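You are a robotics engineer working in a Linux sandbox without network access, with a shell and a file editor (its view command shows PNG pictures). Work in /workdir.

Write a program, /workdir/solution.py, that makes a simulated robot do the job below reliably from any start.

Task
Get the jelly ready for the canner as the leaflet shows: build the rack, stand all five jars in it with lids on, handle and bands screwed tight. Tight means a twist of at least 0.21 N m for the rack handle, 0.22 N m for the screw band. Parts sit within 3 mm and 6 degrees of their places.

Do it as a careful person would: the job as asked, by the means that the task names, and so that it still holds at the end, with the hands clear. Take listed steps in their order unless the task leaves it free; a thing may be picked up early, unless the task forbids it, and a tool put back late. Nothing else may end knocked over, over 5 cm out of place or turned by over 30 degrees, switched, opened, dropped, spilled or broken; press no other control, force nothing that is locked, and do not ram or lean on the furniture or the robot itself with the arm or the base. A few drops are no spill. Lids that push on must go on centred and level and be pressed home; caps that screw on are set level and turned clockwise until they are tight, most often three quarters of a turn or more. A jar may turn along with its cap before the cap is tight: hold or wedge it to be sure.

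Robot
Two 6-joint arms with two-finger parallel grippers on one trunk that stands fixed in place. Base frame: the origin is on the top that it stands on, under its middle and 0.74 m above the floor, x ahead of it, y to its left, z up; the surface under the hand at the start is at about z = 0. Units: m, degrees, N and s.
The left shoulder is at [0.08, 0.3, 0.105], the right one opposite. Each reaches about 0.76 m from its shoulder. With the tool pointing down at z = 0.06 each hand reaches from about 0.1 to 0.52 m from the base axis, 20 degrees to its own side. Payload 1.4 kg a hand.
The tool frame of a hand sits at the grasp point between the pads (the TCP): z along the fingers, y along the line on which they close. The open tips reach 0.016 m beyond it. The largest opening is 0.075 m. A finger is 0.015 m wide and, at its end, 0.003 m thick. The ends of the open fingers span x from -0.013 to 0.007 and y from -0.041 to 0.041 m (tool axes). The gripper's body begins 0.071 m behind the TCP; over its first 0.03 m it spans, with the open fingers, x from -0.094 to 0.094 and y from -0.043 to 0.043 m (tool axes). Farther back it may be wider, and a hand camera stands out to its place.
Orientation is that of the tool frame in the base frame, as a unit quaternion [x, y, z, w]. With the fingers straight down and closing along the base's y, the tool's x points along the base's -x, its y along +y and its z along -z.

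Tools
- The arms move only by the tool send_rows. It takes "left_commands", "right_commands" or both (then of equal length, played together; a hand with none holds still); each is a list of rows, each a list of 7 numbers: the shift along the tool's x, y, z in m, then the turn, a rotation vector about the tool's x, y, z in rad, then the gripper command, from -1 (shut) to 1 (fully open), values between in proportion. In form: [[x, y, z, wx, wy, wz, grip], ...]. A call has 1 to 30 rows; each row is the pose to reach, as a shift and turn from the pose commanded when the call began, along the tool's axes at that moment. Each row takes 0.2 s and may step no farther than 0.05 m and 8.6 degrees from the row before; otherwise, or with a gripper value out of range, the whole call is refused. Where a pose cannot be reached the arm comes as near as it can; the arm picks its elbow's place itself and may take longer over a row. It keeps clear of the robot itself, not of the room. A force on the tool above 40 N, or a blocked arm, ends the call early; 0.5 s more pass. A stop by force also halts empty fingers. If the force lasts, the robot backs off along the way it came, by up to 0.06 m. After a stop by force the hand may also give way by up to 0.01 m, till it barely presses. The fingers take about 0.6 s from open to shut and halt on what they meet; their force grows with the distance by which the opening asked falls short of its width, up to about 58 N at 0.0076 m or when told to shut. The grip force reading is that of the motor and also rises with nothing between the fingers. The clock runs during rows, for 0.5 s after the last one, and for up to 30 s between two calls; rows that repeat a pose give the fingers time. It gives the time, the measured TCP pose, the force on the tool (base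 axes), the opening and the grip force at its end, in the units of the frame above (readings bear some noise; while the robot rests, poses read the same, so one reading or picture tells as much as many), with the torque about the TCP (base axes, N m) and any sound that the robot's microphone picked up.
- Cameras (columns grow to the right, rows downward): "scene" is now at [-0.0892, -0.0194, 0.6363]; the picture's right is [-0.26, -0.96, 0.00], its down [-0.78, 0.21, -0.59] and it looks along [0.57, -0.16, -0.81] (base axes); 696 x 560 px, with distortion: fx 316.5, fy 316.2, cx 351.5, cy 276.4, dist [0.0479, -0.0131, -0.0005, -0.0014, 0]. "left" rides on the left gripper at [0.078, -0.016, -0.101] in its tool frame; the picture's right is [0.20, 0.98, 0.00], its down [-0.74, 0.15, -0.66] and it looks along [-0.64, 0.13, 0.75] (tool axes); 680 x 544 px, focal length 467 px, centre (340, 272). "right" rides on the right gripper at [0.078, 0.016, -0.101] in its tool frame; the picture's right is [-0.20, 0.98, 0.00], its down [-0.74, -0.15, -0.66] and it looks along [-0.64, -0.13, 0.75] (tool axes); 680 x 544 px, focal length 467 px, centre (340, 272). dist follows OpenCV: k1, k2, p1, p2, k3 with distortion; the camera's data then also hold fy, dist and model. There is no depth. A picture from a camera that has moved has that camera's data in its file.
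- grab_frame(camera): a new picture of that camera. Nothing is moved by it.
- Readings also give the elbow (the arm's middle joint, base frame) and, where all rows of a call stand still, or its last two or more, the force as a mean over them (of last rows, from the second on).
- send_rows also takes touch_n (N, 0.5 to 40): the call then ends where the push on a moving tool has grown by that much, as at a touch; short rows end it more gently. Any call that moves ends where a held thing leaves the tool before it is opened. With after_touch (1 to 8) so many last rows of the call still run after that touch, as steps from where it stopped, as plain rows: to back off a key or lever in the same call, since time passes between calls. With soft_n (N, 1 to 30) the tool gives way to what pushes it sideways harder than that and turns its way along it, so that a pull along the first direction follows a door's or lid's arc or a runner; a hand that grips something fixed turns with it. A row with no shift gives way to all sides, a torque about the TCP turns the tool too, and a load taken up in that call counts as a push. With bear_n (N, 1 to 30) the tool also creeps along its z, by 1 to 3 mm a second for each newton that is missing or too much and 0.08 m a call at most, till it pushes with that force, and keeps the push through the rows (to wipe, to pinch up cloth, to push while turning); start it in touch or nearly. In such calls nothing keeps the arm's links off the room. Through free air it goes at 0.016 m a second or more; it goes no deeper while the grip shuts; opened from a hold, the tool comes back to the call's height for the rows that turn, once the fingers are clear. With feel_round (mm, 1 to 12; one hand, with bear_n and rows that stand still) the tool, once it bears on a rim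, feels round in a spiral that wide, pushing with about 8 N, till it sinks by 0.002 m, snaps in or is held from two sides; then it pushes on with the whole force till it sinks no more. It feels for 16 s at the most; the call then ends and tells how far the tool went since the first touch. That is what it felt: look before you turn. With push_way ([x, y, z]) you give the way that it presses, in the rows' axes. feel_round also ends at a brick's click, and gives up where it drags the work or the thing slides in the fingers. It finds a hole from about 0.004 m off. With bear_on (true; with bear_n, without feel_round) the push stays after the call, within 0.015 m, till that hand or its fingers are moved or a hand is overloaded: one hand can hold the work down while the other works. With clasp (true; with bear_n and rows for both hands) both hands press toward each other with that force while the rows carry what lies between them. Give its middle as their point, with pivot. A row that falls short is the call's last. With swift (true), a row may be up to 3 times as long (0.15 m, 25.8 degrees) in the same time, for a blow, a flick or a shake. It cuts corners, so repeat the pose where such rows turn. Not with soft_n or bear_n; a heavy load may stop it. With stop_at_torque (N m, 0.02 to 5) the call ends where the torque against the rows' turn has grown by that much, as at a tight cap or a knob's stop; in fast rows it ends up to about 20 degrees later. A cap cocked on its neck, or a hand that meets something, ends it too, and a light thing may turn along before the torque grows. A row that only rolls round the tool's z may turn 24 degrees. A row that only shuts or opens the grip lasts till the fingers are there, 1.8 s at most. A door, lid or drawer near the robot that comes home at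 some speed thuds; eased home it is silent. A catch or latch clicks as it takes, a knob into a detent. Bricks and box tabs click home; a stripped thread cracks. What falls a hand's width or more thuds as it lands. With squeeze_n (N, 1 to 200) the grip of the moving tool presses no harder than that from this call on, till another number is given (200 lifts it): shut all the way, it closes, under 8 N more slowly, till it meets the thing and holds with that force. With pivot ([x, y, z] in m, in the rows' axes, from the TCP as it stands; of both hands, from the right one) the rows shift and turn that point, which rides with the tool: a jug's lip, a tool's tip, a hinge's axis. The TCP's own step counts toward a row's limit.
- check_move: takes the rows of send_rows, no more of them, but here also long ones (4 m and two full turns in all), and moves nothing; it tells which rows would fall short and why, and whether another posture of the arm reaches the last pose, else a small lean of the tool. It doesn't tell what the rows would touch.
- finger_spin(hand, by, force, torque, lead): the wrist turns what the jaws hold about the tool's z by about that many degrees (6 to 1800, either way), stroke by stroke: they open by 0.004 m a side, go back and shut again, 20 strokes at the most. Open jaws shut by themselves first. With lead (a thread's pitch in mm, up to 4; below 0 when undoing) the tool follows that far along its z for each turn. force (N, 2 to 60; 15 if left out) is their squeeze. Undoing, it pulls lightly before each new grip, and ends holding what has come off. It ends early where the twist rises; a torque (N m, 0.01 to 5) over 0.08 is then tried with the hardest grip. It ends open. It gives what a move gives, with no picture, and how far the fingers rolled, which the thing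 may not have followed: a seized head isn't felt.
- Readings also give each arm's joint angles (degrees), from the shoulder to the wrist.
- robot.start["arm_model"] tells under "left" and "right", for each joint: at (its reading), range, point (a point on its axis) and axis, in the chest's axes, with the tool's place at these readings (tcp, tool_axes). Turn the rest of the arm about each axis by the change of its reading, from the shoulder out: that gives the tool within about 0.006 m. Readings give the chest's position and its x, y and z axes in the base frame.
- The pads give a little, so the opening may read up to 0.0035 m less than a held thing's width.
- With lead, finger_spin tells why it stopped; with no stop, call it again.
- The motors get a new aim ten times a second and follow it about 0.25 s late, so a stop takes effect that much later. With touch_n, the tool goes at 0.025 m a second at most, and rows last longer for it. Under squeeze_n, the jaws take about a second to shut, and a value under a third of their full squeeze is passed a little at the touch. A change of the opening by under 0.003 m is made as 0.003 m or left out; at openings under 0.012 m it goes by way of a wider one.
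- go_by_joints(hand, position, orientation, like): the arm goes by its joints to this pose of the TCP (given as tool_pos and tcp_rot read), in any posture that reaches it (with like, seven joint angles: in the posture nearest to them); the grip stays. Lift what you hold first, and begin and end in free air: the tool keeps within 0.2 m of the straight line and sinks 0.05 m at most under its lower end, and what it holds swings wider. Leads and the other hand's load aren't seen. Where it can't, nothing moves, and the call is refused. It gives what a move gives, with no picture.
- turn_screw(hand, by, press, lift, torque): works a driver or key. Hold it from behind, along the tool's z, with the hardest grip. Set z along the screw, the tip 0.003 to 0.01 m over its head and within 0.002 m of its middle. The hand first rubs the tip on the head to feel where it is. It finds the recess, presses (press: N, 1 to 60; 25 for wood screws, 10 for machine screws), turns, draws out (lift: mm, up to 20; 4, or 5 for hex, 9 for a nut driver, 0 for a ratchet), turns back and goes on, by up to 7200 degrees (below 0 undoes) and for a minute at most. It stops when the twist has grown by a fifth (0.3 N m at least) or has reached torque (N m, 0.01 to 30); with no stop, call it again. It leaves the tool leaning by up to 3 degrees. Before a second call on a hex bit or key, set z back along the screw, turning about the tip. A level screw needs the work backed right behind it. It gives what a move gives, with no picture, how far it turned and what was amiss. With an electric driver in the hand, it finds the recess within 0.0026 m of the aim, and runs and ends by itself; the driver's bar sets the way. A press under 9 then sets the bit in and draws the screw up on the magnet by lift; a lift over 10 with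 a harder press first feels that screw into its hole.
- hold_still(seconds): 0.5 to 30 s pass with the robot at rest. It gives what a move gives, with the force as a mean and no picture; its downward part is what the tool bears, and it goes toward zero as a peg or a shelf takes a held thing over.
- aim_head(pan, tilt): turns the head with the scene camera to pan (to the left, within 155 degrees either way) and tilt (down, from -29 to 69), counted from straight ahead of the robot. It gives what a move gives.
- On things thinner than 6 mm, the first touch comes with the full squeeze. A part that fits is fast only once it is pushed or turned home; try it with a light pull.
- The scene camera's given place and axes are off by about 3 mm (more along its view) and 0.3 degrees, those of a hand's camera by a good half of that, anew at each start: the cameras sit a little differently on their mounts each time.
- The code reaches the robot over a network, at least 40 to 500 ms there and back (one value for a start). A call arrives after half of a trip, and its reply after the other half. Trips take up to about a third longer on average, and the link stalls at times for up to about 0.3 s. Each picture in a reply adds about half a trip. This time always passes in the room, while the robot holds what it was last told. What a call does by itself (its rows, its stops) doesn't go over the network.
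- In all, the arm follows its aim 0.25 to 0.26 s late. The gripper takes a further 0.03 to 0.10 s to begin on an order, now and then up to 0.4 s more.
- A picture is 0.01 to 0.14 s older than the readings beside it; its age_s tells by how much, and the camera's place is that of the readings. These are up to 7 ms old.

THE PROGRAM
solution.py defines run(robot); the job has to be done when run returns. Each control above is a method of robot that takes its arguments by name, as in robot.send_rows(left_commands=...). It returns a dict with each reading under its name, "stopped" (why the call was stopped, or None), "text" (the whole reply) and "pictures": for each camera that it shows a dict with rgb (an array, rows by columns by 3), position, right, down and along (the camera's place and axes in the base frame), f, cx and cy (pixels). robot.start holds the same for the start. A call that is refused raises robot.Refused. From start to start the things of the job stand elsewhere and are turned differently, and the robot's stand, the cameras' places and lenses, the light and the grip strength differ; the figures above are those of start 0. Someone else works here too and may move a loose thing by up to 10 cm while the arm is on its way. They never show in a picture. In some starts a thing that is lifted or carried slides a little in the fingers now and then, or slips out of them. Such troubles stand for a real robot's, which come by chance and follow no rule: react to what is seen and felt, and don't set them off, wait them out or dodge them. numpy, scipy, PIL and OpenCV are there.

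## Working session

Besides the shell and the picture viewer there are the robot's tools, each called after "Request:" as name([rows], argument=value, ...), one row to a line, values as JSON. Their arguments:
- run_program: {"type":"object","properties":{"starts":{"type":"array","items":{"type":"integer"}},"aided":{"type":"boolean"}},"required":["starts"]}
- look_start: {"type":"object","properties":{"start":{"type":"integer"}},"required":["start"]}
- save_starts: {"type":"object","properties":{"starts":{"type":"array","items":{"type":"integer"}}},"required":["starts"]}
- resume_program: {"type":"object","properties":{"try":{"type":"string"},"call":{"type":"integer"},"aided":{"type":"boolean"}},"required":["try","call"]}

Start 0 reads:
t: 0.0
left_tool_pos: [0.3986, 0.295, 0.1186]
left_tcp_rot: [-0.002, 1.0, -0.005, -0.002]
left_wrist_force: [-0.7, -0.3, 0.2]
left_torque: [-0.01, -0.03, -0.02]
left_gripper_width: 0.075
left_grasp_force: 0.1
left_joint angles: [0.5, 25.0, 0.0, 75.5, 79.7, 89.4, 0.6]
left_elbow: [0.192, 0.2991, 0.344]
right_tool_pos: [0.3964, -0.2954, 0.1234]
right_tcp_rot: [0.003, 1.0, 0.004, -0.015]
right_wrist_force: [-0.4, 0.2, 0.8]
right_torque: [0.02, 0.02, -0.02]
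right_gripper_width: 0.075
right_grasp_force: 0.0
right_joint angles: [0.4, 26.1, 0.0, 73.1, 82.5, 89.5, 0.7]
right_elbow: [0.196, -0.2988, 0.3421]
chest position: [-0.0001, -0.0, 0.1049]
chest axes: [[1.0, 0.0, 0.0], [0.0, 1.0, 0.0], [0.0, 0.0, 1.0]]
head pan, tilt: [-15.4, 53.7]
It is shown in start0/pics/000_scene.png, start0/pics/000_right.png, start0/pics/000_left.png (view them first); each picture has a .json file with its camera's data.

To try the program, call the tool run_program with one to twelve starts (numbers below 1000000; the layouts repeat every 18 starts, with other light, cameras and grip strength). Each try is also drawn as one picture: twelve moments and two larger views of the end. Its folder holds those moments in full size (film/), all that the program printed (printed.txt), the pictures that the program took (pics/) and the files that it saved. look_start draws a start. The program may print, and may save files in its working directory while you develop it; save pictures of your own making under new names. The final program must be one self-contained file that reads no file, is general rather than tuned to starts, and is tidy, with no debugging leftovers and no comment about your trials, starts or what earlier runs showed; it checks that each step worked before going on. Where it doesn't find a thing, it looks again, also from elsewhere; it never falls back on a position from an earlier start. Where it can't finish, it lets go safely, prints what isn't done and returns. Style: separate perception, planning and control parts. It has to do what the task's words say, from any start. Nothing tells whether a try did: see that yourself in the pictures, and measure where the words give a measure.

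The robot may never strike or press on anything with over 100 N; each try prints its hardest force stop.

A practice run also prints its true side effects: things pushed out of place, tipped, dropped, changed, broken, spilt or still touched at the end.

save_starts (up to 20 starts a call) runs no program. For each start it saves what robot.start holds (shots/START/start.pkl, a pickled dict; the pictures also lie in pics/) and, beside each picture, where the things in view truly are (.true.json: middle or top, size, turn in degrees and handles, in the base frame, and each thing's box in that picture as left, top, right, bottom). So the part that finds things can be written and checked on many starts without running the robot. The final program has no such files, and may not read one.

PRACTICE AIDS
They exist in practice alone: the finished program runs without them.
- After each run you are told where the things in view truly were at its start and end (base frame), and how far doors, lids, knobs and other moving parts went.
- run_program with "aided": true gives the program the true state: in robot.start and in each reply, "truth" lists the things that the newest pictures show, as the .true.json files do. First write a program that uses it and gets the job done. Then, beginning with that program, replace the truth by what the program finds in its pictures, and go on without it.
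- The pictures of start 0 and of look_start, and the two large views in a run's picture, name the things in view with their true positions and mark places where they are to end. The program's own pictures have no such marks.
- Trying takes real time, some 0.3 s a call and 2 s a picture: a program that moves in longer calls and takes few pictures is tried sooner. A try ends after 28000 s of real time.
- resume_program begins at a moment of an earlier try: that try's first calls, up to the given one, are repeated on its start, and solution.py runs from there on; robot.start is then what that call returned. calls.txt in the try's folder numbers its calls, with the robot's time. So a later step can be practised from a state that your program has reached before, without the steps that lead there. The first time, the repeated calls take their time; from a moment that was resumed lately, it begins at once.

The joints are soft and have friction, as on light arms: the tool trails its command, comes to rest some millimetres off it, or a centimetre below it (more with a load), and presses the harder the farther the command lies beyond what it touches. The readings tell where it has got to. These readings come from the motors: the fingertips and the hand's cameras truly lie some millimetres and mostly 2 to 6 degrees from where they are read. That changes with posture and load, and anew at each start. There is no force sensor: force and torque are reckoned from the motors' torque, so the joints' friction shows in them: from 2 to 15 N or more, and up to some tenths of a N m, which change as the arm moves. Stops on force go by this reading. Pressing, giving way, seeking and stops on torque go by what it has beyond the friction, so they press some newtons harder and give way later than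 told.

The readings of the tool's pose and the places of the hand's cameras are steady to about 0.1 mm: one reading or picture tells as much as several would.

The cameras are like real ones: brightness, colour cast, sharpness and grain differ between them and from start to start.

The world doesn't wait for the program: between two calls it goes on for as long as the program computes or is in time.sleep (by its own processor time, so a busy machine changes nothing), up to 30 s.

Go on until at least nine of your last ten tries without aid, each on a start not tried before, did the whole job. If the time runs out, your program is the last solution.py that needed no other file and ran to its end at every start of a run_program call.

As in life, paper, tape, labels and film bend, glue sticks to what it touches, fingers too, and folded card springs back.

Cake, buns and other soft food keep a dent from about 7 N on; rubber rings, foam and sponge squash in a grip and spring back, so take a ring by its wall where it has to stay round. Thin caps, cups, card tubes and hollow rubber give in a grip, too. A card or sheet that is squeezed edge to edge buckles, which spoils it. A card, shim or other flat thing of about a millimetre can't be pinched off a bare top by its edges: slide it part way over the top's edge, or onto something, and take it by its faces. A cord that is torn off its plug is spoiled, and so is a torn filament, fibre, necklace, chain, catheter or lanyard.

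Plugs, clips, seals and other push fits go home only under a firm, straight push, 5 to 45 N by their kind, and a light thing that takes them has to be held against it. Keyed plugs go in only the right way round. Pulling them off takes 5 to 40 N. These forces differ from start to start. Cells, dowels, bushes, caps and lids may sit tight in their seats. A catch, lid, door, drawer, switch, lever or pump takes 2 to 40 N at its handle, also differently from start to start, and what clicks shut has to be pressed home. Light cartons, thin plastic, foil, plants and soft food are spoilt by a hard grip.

```bash
cd /workdir; ls -laR . | head -50; nproc; free -g; python3 -c "import numpy, scipy, cv2, PIL; print(numpy.__version__, scipy.__version__, cv2.__version__, PIL.__version__)"; cat start0/pics/*.json
```

```text
.:
total 16
drwxr-xr-x  4 agent agent 4096 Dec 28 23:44 .
drwxr-xr-x 22 root  root  4096 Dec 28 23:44 ..
drwxr-xr-x  2 agent agent 4096 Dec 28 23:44 pics
drwxr-xr-x  3 agent agent 4096 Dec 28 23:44 start0

./pics:
total 8
drwxr-xr-x 2 agent agent 4096 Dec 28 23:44 .
drwxr-xr-x 4 agent agent 4096 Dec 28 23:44 ..

./start0:
total 12
drwxr-xr-x 3 agent agent 4096 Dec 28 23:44 .
drwxr-xr-x 4 agent agent 4096 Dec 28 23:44 ..
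drwxr-xr-x 2 agent agent 4096 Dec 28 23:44 pics

./start0/pics:
total 1576
drwxr-xr-x 2 agent agent   4096 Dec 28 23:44 .
drwxr-xr-x 3 agent agent   4096 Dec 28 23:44 ..
-rw-r--r-- 1 agent agent    199 Jan  1  1970 000_left.json
-rw-r--r-- 1 agent agent 500983 Jan  1  1970 000_left.png
-rw-r--r-- 1 agent agent    198 Jan  1  1970 000_right.json
-rw-r--r-- 1 agent agent 501712 Jan  1  1970 000_right.png
-rw-r--r-- 1 agent agent    280 Jan  1  1970 000_scene.json
-rw-r--r-- 1 agent agent 584313 Jan  1  1970 000_scene.png
2
               total        used        free      shared  buff/cache   available
Mem:               3           0           3           0           0           3
Swap:              0           0           0
2.3.5 1.16.1 4.12.0 12.3.0
{"position": [0.3214, 0.2785, 0.2201], "right": [-0.2049, 0.9788, -0.0079], "down": [0.7396, 0.1601, 0.6536], "along": [0.6411, 0.1281, -0.7567], "f": 467.1, "cx": 340.0, "cy": 272.0, "age_s": 0.033}{"position": [0.3216, -0.2799, 0.2276], "right": [0.2088, 0.9779, 0.0041], "down": [0.7554, -0.164, 0.6344], "along": [0.6211, -0.1294, -0.773], "f": 467.1, "cx": 340.0, "cy": 272.0, "age_s": 0.028}{"position": [-0.0892, -0.0194, 0.6363], "right": [-0.2649, -0.9643, 0.0], "down": [-0.7774, 0.2136, -0.5916], "along": [0.5704, -0.1567, -0.8062], "f": 316.5, "cx": 351.5, "cy": 276.4, "fy": 316.2, "dist": [0.0479, -0.0131, -0.0005, -0.0014, 0], "model": "radial", "age_s": 0.03}
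```

View /workdir/start0/pics/000_scene.png

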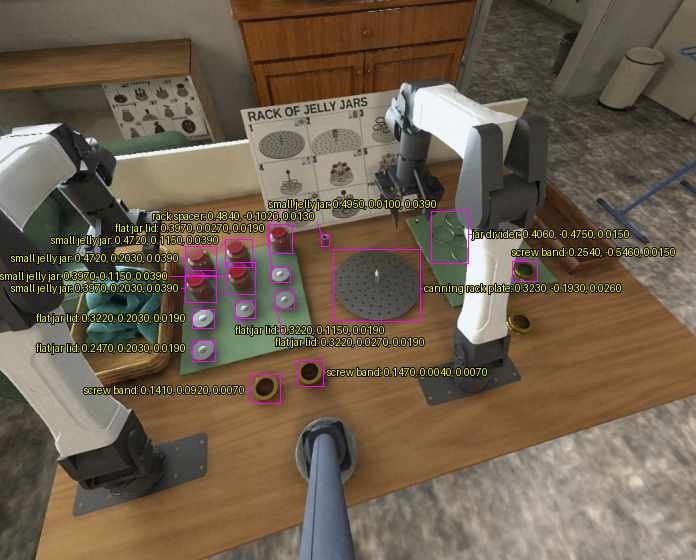

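View /workdir/start0/pics/000_right.png

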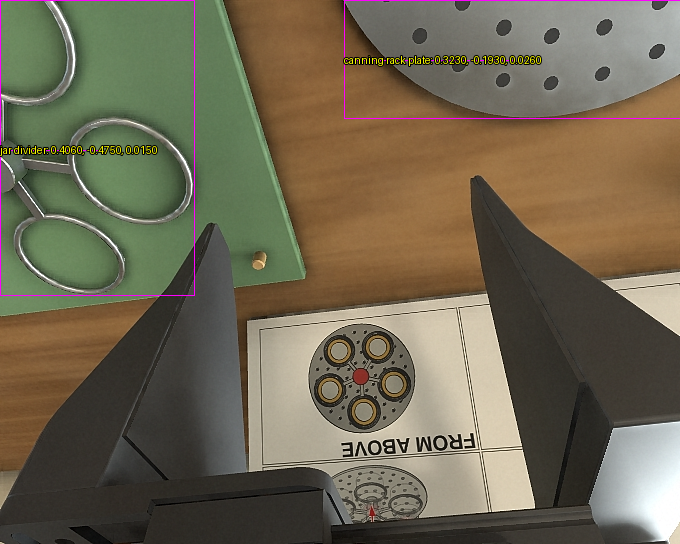

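View /workdir/start0/pics/000_left.png

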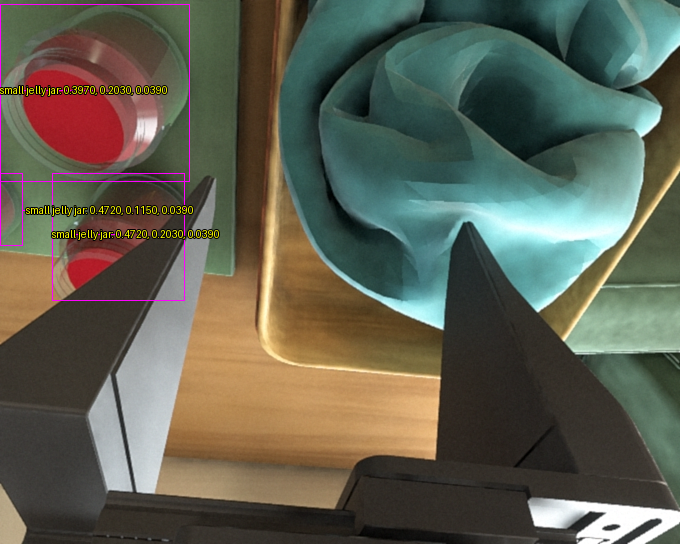

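Request:
save_starts(starts=[0,1,2,3,4,5,6,7,8,9,10,11,12,13,14,15,16,17])

```text
shots/0: start.pkl, pics/000_scene.true.json, pics/000_right.true.json, pics/000_left.true.json
shots/1: start.pkl, pics/000_scene.true.json, pics/000_right.true.json, pics/000_left.true.json
shots/2: start.pkl, pics/000_scene.true.json, pics/000_right.true.json, pics/000_left.true.json
shots/3: start.pkl, pics/000_scene.true.json, pics/000_right.true.json, pics/000_left.true.json
shots/4: start.pkl, pics/000_scene.true.json, pics/000_right.true.json, pics/000_left.true.json
shots/5: start.pkl, pics/000_scene.true.json, pics/000_right.true.json, pics/000_left.true.json
shots/6: start.pkl, pics/000_scene.true.json, pics/000_right.true.json, pics/000_left.true.json
shots/7: start.pkl, pics/000_scene.true.json, pics/000_right.true.json, pics/000_left.true.json
shots/8: start.pkl, pics/000_scene.true.json, pics/000_right.true.json, pics/000_left.true.json
shots/9: start.pkl, pics/000_scene.true.json, pics/000_right.true.json, pics/000_left.true.json
shots/10: start.pkl, pics/000_scene.true.json, pics/000_right.true.json, pics/000_left.true.json
shots/11: start.pkl, pics/000_scene.true.json, pics/000_right.true.json, pics/000_left.true.json
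shots/12: start.pkl, pics/000_scene.true.json, pics/000_right.true.json, pics/000_left.true.json
shots/13: start.pkl, pics/000_scene.true.json, pics/000_right.true.json, pics/000_left.true.json
shots/14: start.pkl, pics/000_scene.true.json, pics/000_right.true.json, pics/000_left.true.json
shots/15: start.pkl, pics/000_scene.true.json, pics/000_right.true.json, pics/000_left.true.json
shots/16: start.pkl, pics/000_scene.true.json, pics/000_right.true.json, pics/000_left.true.json
shots/17: start.pkl, pics/000_scene.true.json, pics/000_right.true.json, pics/000_left.true.json
```

```bash
cd /workdir; ls shots/0 shots/0/pics; cat shots/0/pics/000_scene.true.json; python3 -c "
import pickle
s=pickle.load(open('shots/0/start.pkl','rb'))
for k,v in s.items():
    if k!='pictures': print(k, repr(v))
for k,v in s['pictures'].items(): print(k,{a:(b if a!='rgb' else b.shape) for a,b in v.items()})
"
```

```text
shots/0:
pics
start.pkl

shots/0/pics:
000_left.json
000_left.png
000_left.true.json
000_right.json
000_right.png
000_right.true.json
000_scene.json
000_scene.png
000_scene.true.json
{"time_s": 0.0, "things": [{"name": "canning rack plate", "centre": [0.323, -0.193, 0.026], "size": [0.208, 0.208, 0.053], "yaw": 8.0, "tilt": 0, "foot_top_z": [0.0, 0.053], "box": [333, 249, 420, 321]}, {"name": "rack spacer", "centre": [0.484, -0.102, 0.013], "size": [0.02, 0.02, 0.026], "yaw": -142.0, "tilt": 0, "foot_top_z": [0.0, 0.026], "box": [321, 234, 329, 246]}, {"name": "jar divider", "centre": [0.406, -0.475, 0.015], "size": [0.188, 0.183, 0.014], "yaw": -90.0, "tilt": 0, "foot_top_z": [0.008, 0.022], "box": [431, 211, 468, 263]}, {"name": "small jelly jar", "centre": [0.472, 0.203, 0.039], "size": [0.052, 0.052, 0.062], "yaw": -90.0, "tilt": 0, "foot_top_z": [0.008, 0.07], "box":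 [185, 246, 216, 275]}, {"name": "flat jar lid", "centre": [0.397, 0.027, 0.019], "size": [0.044, 0.044, 0.004], "yaw": -90.0, "tilt": 0, "foot_top_z": [0.017, 0.021], "box": [271, 267, 290, 282]}, {"name": "small jelly jar", "centre": [0.472, 0.115, 0.039], "size": [0.052, 0.052, 0.062], "yaw": -90.0, "tilt": 0, "foot_top_z": [0.008, 0.07], "box": [225, 239, 252, 267]}, {"name": "flat jar lid", "centre": [0.322, 0.203, 0.019], "size": [0.044, 0.044, 0.004], "yaw": -90.0, "tilt": 0, "foot_top_z": [0.017, 0.021], "box": [192, 309, 214, 328]}, {"name": "small jelly jar", "centre": [0.495, 0.01, 0.039], "size": [0.052, 0.052, 0.062], "yaw": 158.0, "tilt": 0, "foot_top_z": [0.008, 0.07], "box": [269, 224, 292, 253]}, {"name": "flat jar lid", "centre": [0.322, 0.115, 0.019], "size": [0.044, 0.044, 0.004], "yaw": -90.0, "tilt": 0, "foot_top_z": [0.017, 0.021], "box": [235, 300, 255, 318]}, {"name": "small jelly jar", "centre": [0.397, 0.203, 0.039], "size": [0.052, 0.052, 0.062], "yaw": -90.0, "tilt": 0, "foot_top_z": [0.008, 0.07], "box": [184, 270, 216, 302]}, {"name": "flat jar lid", "centre": [0.322, 0.027, 0.019], "size": [0.044, 0.044, 0.004], "yaw": -90.0, "tilt": 0, "foot_top_z": [0.017, 0.021], "box": [275, 291, 294, 308]}, {"name": "small jelly jar", "centre": [0.397, 0.115, 0.039], "size": [0.052, 0.052, 0.062], "yaw": -90.0, "tilt": 0, "foot_top_z": [0.008, 0.07], "box": [226, 262, 254, 294]}, {"name": "flat jar lid", "centre": [0.247, 0.203, 0.019], "size": [0.044, 0.044, 0.004], "yaw": -90.0, "tilt": 0, "foot_top_z": [0.017, 0.021], "box": [192, 340, 215, 361]}, {"name": "screw band", "centre": [0.141, 0.092, 0.007], "size": [0.05, 0.05, 0.014], "yaw": 70.0, "tilt": 0, "foot_top_z": [0.0, 0.014], "box": [251, 374, 280, 403]}, {"name": "screw band", "centre": [0.147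, 0.004, 0.007], "size": [0.05, 0.05, 0.014], "yaw": -56.0, "tilt": 0, "foot_top_z": [0.0, 0.014], "box": [297, 360, 323, 386]}, {"name": "screw band", "centre": [0.254, -0.546, 0.015], "size": [0.05, 0.05, 0.014], "yaw": 3.0, "tilt": 0, "foot_top_z": [0.008, 0.022], "box": [512, 261, 537, 281]}]}stopped None
text 't: 0.0\nleft_tool_pos: [0.3986, 0.295, 0.1186]\nleft_tcp_rot: [-0.002, 1.0, -0.005, -0.002]\nleft_wrist_force: [-0.7, -0.3, 0.2]\nleft_torque: [-0.01, -0.03, -0.02]\nleft_gripper_width: 0.075\nleft_grasp_force: 0.1\nleft_joint angles: [0.5, 25.0, 0.0, 75.5, 79.7, 89.4, 0.6]\nleft_elbow: [0.192, 0.2991, 0.344]\nright_tool_pos: [0.3964, -0.2954, 0.1234]\nright_tcp_rot: [0.003, 1.0, 0.004, -0.015]\nright_wrist_force: [-0.4, 0.2, 0.8]\nright_torque: [0.02, 0.02, -0.02]\nright_gripper_width: 0.075\nright_grasp_force: 0.0\nright_joint angles: [0.4, 26.1, 0.0, 73.1, 82.5, 89.5, 0.7]\nright_elbow: [0.196, -0.2988, 0.3421]\nchest position: [-0.0001, -0.0, 0.1049]\nchest axes: [[1.0, 0.0, 0.0], [0.0, 1.0, 0.0], [0.0, 0.0, 1.0]]\nhead pan, tilt: [-15.4, 53.7]'
t 0.0
left_tool_pos [0.3986, 0.295, 0.1186]
left_tcp_rot [-0.002, 1.0, -0.005, -0.002]
left_wrist_force [-0.7, -0.3, 0.2]
left_torque [-0.01, -0.03, -0.02]
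left_gripper_width 0.075
left_grasp_force 0.1
left_joint angles [0.5, 25.0, 0.0, 75.5, 79.7, 89.4, 0.6]
left_elbow [0.192, 0.2991, 0.344]
right_tool_pos [0.3964, -0.2954, 0.1234]
right_tcp_rot [0.003, 1.0, 0.004, -0.015]
right_wrist_force [-0.4, 0.2, 0.8]
right_torque [0.02, 0.02, -0.02]
right_gripper_width 0.075
right_grasp_force 0.0
right_joint angles [0.4, 26.1, 0.0, 73.1, 82.5, 89.5, 0.7]
right_elbow [0.196, -0.2988, 0.3421]
chest position [-0.0001, -0.0, 0.1049]
chest axes [[1.0, 0.0, 0.0], [0.0, 1.0, 0.0], [0.0, 0.0, 1.0]]
head pan, tilt [-15.4, 53.7]
arm_model {'left': {'at': [0.47, 25.0, 0.0, 75.47, 79.73, 89.44, 0.63], 'range': [[-148.0, 173.0], [-88.0, 118.0], [0.0, 0.0], [2.0, 175.0], [-88.0, 88.0], [2.0, 178.0], [-118.0, 118.0]], 'point': [[0.06, 0.3, -0.0409], [0.08, 0.2998, 0.0], [0.08, 0.2998, 0.0], [0.1916, 0.2989, 0.2393], [0.4434, 0.2969, 0.2538], [0.4826, 0.2966, 0.1796], [0.443, 0.2965, 0.1445]], 'axis': [[0.0, 0.0, -1.0], [0.0081, 1.0, 0.0], [0.0, 0.0, 0.0], [0.0081, 1.0, 0.0], [0.0081, 1.0, 0.0], [1.0, -0.0081, -0.0035], [0.0036, 0.0098, 0.9999]], 'slides': [False, False, False, False, False, False, False], 'tcp': [0.3985, 0.2951, 0.0136], 'tool_axes': [[-1.0, -0.0028, 0.0036], [-0.0028, 0.9999, -0.0098], [-0.0036, -0.0098, -0.9999]]}, 'right': {'at': [0.42, 26.06, 0.0, 73.06, 82.55, 89.49, 0.72], 'range': [[-148.0, 173.0], [-88.0, 118.0], [0.0, 0.0], [2.0, 175.0], [-88.0, 88.0], [2.0, 178.0], [-118.0, 118.0]], 'point': [[0.06, -0.3, -0.0409], [0.08, -0.2998, 0.0], [0.08, -0.2998, 0.0], [0.196, -0.299, 0.2372], [0.4474, -0.2971, 0.2576], [0.4847, -0.2969, 0.1825], [0.4442, -0.2968, 0.1484]], 'axis': [[0.0, 0.0, 1.0], [-0.0074, 1.0, 0.0], [0.0, 0.0, 0.0], [-0.0074, 1.0, 0.0], [-0.0074, 1.0, 0.0], [-0.9996, -0.0074, 0.029], [-0.029, 0.0087, -0.9995]],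 'slides': [False, False, False, False, False, False, False], 'tcp': [0.3964, -0.2955, 0.0187], 'tool_axes': [[-0.9996, 0.0051, 0.0291], [0.0053, 1.0, 0.0086], [-0.029, 0.0087, -0.9995]]}}
scene {'position': array([-0.0892, -0.0194,  0.6363]), 'right': array([-0.2649, -0.9643,  0.    ]), 'down': array([-0.7774,  0.2136, -0.5916]), 'along': array([ 0.5704, -0.1567, -0.8062]), 'f': 316.5, 'cx': 351.5, 'cy': 276.4, 'fy': 316.2, 'dist': array([ 0.0479, -0.0131, -0.0005, -0.0014,  0.    ]), 'model': 'radial', 'age_s': 0.03, 'rgb': (560, 696, 3)}
right {'position': array([ 0.3216, -0.2799,  0.2276]), 'right': array([0.2088, 0.9779, 0.0041]), 'down': array([ 0.7554, -0.164 ,  0.6344]), 'along': array([ 0.6211, -0.1294, -0.773 ]), 'f': 467.1, 'cx': 340.0, 'cy': 272.0, 'age_s': 0.028, 'rgb': (544, 680, 3)}
left {'position': array([0.3214, 0.2785, 0.2201]), 'right': array([-0.2049,  0.9788, -0.0079]), 'down': array([0.7396, 0.1601, 0.6536]), 'along': array([ 0.6411,  0.1281, -0.7567]), 'f': 467.1, 'cx': 340.0, 'cy': 272.0, 'age_s': 0.033, 'rgb': (544, 680, 3)}
```

```bash
cd /workdir; mkdir -p tmp; python3 -c "
import cv2, numpy as np
for g in range(3):
    ims=[cv2.imread(f'shots/{i}/pics/000_scene.png') for i in range(g*6,g*6+6)]
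    print([im.shape for im in ims])
    ims=[cv2.resize(im,(696,560)) for im in ims]
    for k,im in enumerate(ims): cv2.putText(im,str(g*6+k),(10,40),0,1.2,(0,255,255),2)
    cv2.imwrite(f'tmp/m{g}.png',np.vstack([np.hstack(ims[:3]),np.hstack(ims[3:])]))
"
python3 -c "
import json
for i in range(18):
    print('---',i)
    seen=set()
    for c in ['scene','left','right']:
        for t in json.load(open(f'shots/{i}/pics/000_{c}.true.json'))['things']:
            key=(t['name'],tuple(t['centre']))
            if key in seen: continue
            seen.add(key)
    from collections import defaultdict
    d=defaultdict(list)
    for n,c in seen: d[n].append(c)
    for n in sorted(d): print(' ',n,sorted(d[n]))
"
```

```text
[(560, 696, 3), (560, 696, 3), (560, 696, 3), (560, 696, 3), (560, 696, 3), (560, 696, 3)]
[(560, 696, 3), (560, 696, 3), (560, 696, 3), (560, 696, 3), (560, 696, 3), (560, 696, 3)]
[(560, 696, 3), (560, 696, 3), (560, 696, 3), (560, 696, 3), (560, 696, 3), (560, 696, 3)]
--- 0
  canning rack plate [(0.323, -0.193, 0.026)]
  flat jar lid [(0.247, 0.203, 0.019), (0.322, 0.027, 0.019), (0.322, 0.115, 0.019), (0.322, 0.203, 0.019), (0.397, 0.027, 0.019)]
  jar divider [(0.406, -0.475, 0.015)]
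  rack spacer [(0.484, -0.102, 0.013)]
  screw band [(0.141, 0.092, 0.007), (0.147, 0.004, 0.007), (0.254, -0.546, 0.015)]
  small jelly jar [(0.397, 0.115, 0.039), (0.397, 0.203, 0.039), (0.472, 0.115, 0.039), (0.472, 0.203, 0.039), (0.495, 0.01, 0.039)]
--- 1
  canning rack plate [(0.372, 0.178, 0.026)]
  flat jar lid [(0.247, 0.553, 0.019), (0.322, 0.377, 0.019), (0.322, 0.465, 0.019), (0.322, 0.553, 0.019), (0.397, 0.377, 0.019)]
  jar divider [(0.406, -0.125, 0.015)]
  rack handle [(0.433, -0.268, 0.016)]
  rack spacer [(0.378, 0.031, 0.009)]
  screw band [(0.25, 0.431, 0.015), (0.254, 0.352, 0.015)]
  small jelly jar [(0.397, 0.465, 0.039), (0.397, 0.553, 0.039), (0.472, 0.377, 0.039), (0.486, 0.477, 0.039), (0.505, 0.567, 0.039)]
--- 2
  canning rack plate [(0.345, -0.128, 0.026)]
  flat jar lid [(0.247, 0.253, 0.019), (0.322, 0.077, 0.019), (0.322, 0.165, 0.019), (0.322, 0.253, 0.019), (0.397, 0.077, 0.019)]
  jar divider [(0.396, -0.416, 0.015)]
  rack handle [(0.476, -0.528, 0.064)]
  rack spacer [(0.394, -0.289, 0.021)]
  screw band [(0.15, 0.085, 0.007), (0.199, 0.17, 0.012)]
  small jelly jar [(0.397, 0.165, 0.039), (0.397, 0.253, 0.039), (0.472, 0.077, 0.039), (0.472, 0.165, 0.039), (0.472, 0.253, 0.039)]
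--- 3
  canning rack plate [(0.369, 0.19, 0.026)]
  flat jar lid [(0.247, 0.553, 0.019), (0.322, 0.377, 0.019), (0.322, 0.465, 0.019), (0.322, 0.553, 0.019), (0.397, 0.377, 0.019)]
  jar divider [(0.406, -0.125, 0.015)]
  rack handle [(0.486, -0.237, 0.064)]
  rack spacer [(0.398, 0.04, 0.009)]
  screw band [(0.047, 0.472, 0.007), (0.173, 0.366, 0.007)]
  small jelly jar [(0.397, 0.465, 0.039), (0.397, 0.553, 0.039), (0.472, 0.377, 0.039), (0.491, 0.462, 0.039), (0.504, 0.559, 0.039)]
--- 4
  canning rack plate [(0.356, -0.132, 0.026)]
  flat jar lid [(0.249, 0.23, 0.019), (0.324, 0.232, 0.019), (0.326, 0.144, 0.019), (0.329, 0.056, 0.019), (0.404, 0.059, 0.019)]
  jar divider [(0.406, -0.425, 0.015)]
  rack spacer [(0.498, -0.215, 0.013)]
  screw band [(0.064, 0.156, 0.007), (0.094, 0.027, 0.007), (0.254, -0.302, 0.015)]
  small jelly jar [(0.399, 0.235, 0.039), (0.417, 0.132, 0.039), (0.487, 0.036, 0.039), (0.494, 0.114, 0.039), (0.497, 0.236, 0.039)]
--- 5
  canning rack plate [(0.358, 0.164, 0.026)]
  flat jar lid [(0.247, 0.553, 0.019), (0.322, 0.377, 0.019), (0.322, 0.465, 0.019), (0.322, 0.553, 0.019), (0.397, 0.377, 0.019)]
  jar divider [(0.406, -0.125, 0.015)]
  rack handle [(0.335, -0.258, 0.016)]
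  rack spacer [(0.502, 0.064, 0.013)]
  screw band [(0.061, 0.549, 0.007), (0.238, 0.333, 0.015)]
  small jelly jar [(0.389, 0.438, 0.039), (0.397, 0.553, 0.039), (0.486, 0.449, 0.039), (0.493, 0.348, 0.039), (0.509, 0.556, 0.039)]
--- 6
  canning rack plate [(0.385, -0.144, 0.026)]
  flat jar lid [(0.247, 0.253, 0.019), (0.322, 0.077, 0.019), (0.322, 0.165, 0.019), (0.322, 0.253, 0.019), (0.397, 0.077, 0.019)]
  jar divider [(0.406, -0.425, 0.015)]
  rack handle [(0.474, -0.557, 0.021)]
  rack spacer [(0.365, -0.265, 0.009)]
  screw band [(0.137, 0.122, 0.007), (0.256, 0.087, 0.015)]
  small jelly jar [(0.388, 0.252, 0.039), (0.435, 0.145, 0.039), (0.484, 0.038, 0.039), (0.506, 0.262, 0.039), (0.523, 0.179, 0.036)]
--- 7
  canning rack plate [(0.303, -0.18, 0.026)]
  flat jar lid [(0.247, 0.203, 0.019), (0.322, 0.027, 0.019), (0.322, 0.115, 0.019), (0.322, 0.203, 0.019), (0.397, 0.027, 0.019)]
  jar divider [(0.406, -0.475, 0.015)]
  rack spacer [(0.5, -0.215, 0.013)]
  screw band [(0.145, -0.412, 0.007), (0.149, 0.153, 0.007), (0.205, 0.024, 0.013)]
  small jelly jar [(0.397, 0.115, 0.039), (0.397, 0.203, 0.039), (0.472, 0.203, 0.039), (0.484, -0.074, 0.031), (0.524, 0.118, 0.036)]
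--- 8
  canning rack plate [(0.345, 0.257, 0.026)]
  flat jar lid [(0.247, 0.653, 0.019), (0.322, 0.477, 0.019), (0.322, 0.565, 0.019), (0.322, 0.653, 0.019), (0.397, 0.477, 0.019)]
  jar divider [(0.393, 0.016, 0.015)]
  rack handle [(0.495, -0.14, 0.064)]
  rack spacer [(0.504, 0.241, 0.013)]
  screw band [(0.13, 0.478, 0.007), (0.236, 0.441, 0.015)]
  small jelly jar [(0.397, 0.565, 0.039), (0.397, 0.653, 0.039), (0.472, 0.565, 0.039), (0.472, 0.653, 0.039), (0.497, 0.396, 0.031)]
--- 9
  canning rack plate [(0.303, -0.149, 0.026)]
  flat jar lid [(0.247, 0.253, 0.019), (0.322, 0.077, 0.019), (0.322, 0.165, 0.019), (0.322, 0.253, 0.019), (0.397, 0.077, 0.019)]
  jar divider [(0.406, -0.425, 0.015)]
  rack handle [(0.332, -0.557, 0.018)]
  rack spacer [(0.456, -0.262, 0.009)]
  screw band [(0.103, 0.109, 0.007), (0.203, 0.034, 0.011)]
  small jelly jar [(0.397, 0.165, 0.039), (0.397, 0.253, 0.039), (0.469, 0.273, 0.039), (0.474, -0.036, 0.031), (0.526, 0.159, 0.036)]
--- 10
  canning rack plate [(0.382, -0.161, 0.026)]
  flat jar lid [(0.247, 0.203, 0.019), (0.322, 0.027, 0.019), (0.322, 0.115, 0.019), (0.322, 0.203, 0.019), (0.397, 0.027, 0.019)]
  jar divider [(0.406, -0.475, 0.015)]
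  rack handle [(0.39, -0.629, 0.013)]
  rack spacer [(0.439, -0.304, 0.013)]
  screw band [(0.045, 0.137, 0.007), (0.123, 0.035, 0.007)]
  small jelly jar [(0.397, 0.115, 0.039), (0.397, 0.203, 0.039), (0.472, 0.203, 0.039), (0.488, -0.004, 0.039), (0.488, 0.087, 0.039)]
--- 11
  canning rack plate [(0.347, -0.164, 0.026)]
  flat jar lid [(0.247, 0.203, 0.019), (0.322, 0.027, 0.019), (0.322, 0.115, 0.019), (0.322, 0.203, 0.019), (0.397, 0.027, 0.019)]
  jar divider [(0.406, -0.475, 0.015)]
  rack handle [(0.42, -0.627, 0.013)]
  rack spacer [(0.471, -0.304, 0.013)]
  screw band [(0.122, 0.028, 0.007), (0.252, 0.132, 0.015)]
  small jelly jar [(0.397, 0.115, 0.039), (0.397, 0.203, 0.039), (0.472, 0.203, 0.039), (0.502, 0.017, 0.039), (0.505, 0.107, 0.039)]
--- 12
  canning rack plate [(0.3, 0.02, 0.026)]
  flat jar lid [(0.272, 0.227, 0.019), (0.272, 0.315, 0.019), (0.272, 0.403, 0.019), (0.347, 0.227, 0.019)]
  jar divider [(0.356, -0.275, 0.015)]
  rack handle [(0.421, -0.41, 0.018)]
  rack spacer [(0.452, 0.012, 0.013)]
  screw band [(0.102, -0.154, 0.007), (0.153, 0.278, 0.013), (0.182, 0.195, 0.015)]
  small jelly jar [(0.347, 0.315, 0.039), (0.347, 0.403, 0.039), (0.422, 0.315, 0.039), (0.422, 0.403, 0.039), (0.435, 0.201, 0.039)]
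--- 13
  canning rack plate [(0.35, -0.13, 0.026)]
  flat jar lid [(0.247, 0.253, 0.019), (0.322, 0.077, 0.019), (0.322, 0.165, 0.019), (0.322, 0.253, 0.019), (0.397, 0.077, 0.019)]
  jar divider [(0.406, -0.425, 0.015)]
  rack spacer [(0.493, -0.05, 0.013)]
  screw band [(0.146, 0.02, 0.007), (0.164, 0.219, 0.007), (0.247, -0.337, 0.015)]
  small jelly jar [(0.389, 0.237, 0.039), (0.397, 0.165, 0.039), (0.466, 0.033, 0.039), (0.472, 0.165, 0.039), (0.523, 0.265, 0.037)]
--- 14
  canning rack plate [(0.353, -0.119, 0.026)]
  flat jar lid [(0.247, 0.253, 0.019), (0.322, 0.077, 0.019), (0.322, 0.165, 0.019), (0.322, 0.253, 0.019), (0.397, 0.077, 0.019)]
  jar divider [(0.406, -0.425, 0.015)]
  rack handle [(0.486, -0.537, 0.064)]
  rack spacer [(0.398, -0.267, 0.013)]
  screw band [(0.087, 0.143, 0.007), (0.2, 0.1, 0.013)]
  small jelly jar [(0.383, 0.242, 0.039), (0.397, 0.165, 0.039), (0.485, 0.061, 0.039), (0.489, 0.167, 0.039), (0.526, 0.253, 0.036)]
--- 15
  canning rack plate [(0.322, 0.055, 0.026)]
  flat jar lid [(0.249, 0.454, 0.019), (0.324, 0.278, 0.019), (0.324, 0.366, 0.019), (0.324, 0.454, 0.019), (0.399, 0.279, 0.019)]
  jar divider [(0.406, -0.225, 0.015)]
  rack handle [(0.486, -0.337, 0.064)]
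  rack spacer [(0.496, 0.069, 0.013)]
  screw band [(0.202, 0.374, 0.013), (0.216, 0.236, 0.012)]
  small jelly jar [(0.399, 0.367, 0.039), (0.399, 0.455, 0.039), (0.474, 0.279, 0.039), (0.492, 0.356, 0.039), (0.493, 0.461, 0.039)]
--- 16
  canning rack plate [(0.35, 0.17, 0.026)]
  flat jar lid [(0.247, 0.553, 0.019), (0.322, 0.377, 0.019), (0.322, 0.465, 0.019), (0.322, 0.553, 0.019), (0.397, 0.377, 0.019)]
  jar divider [(0.406, -0.125, 0.015)]
  rack handle [(0.357, -0.264, 0.016)]
  rack spacer [(0.301, 0.026, 0.013)]
  screw band [(0.132, 0.484, 0.007), (0.237, 0.418, 0.015)]
  small jelly jar [(0.397, 0.465, 0.039), (0.397, 0.553, 0.039), (0.472, 0.465, 0.039), (0.472, 0.553, 0.039), (0.499, 0.087, 0.031)]
--- 17
  canning rack plate [(0.35, -0.13, 0.026)]
  flat jar lid [(0.247, 0.253, 0.019), (0.322, 0.077, 0.019), (0.322, 0.165, 0.019), (0.322, 0.253, 0.019), (0.397, 0.077, 0.019)]
  jar divider [(0.391, -0.404, 0.015)]
  rack handle [(0.637, -0.484, 0.013)]
  rack spacer [(0.496, -0.211, 0.013)]
  screw band [(0.191, 0.169, 0.011), (0.222, 0.026, 0.012)]
  small jelly jar [(0.397, 0.165, 0.039), (0.397, 0.253, 0.039), (0.472, 0.077, 0.039), (0.472, 0.165, 0.039), (0.472, 0.253, 0.039)]
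```

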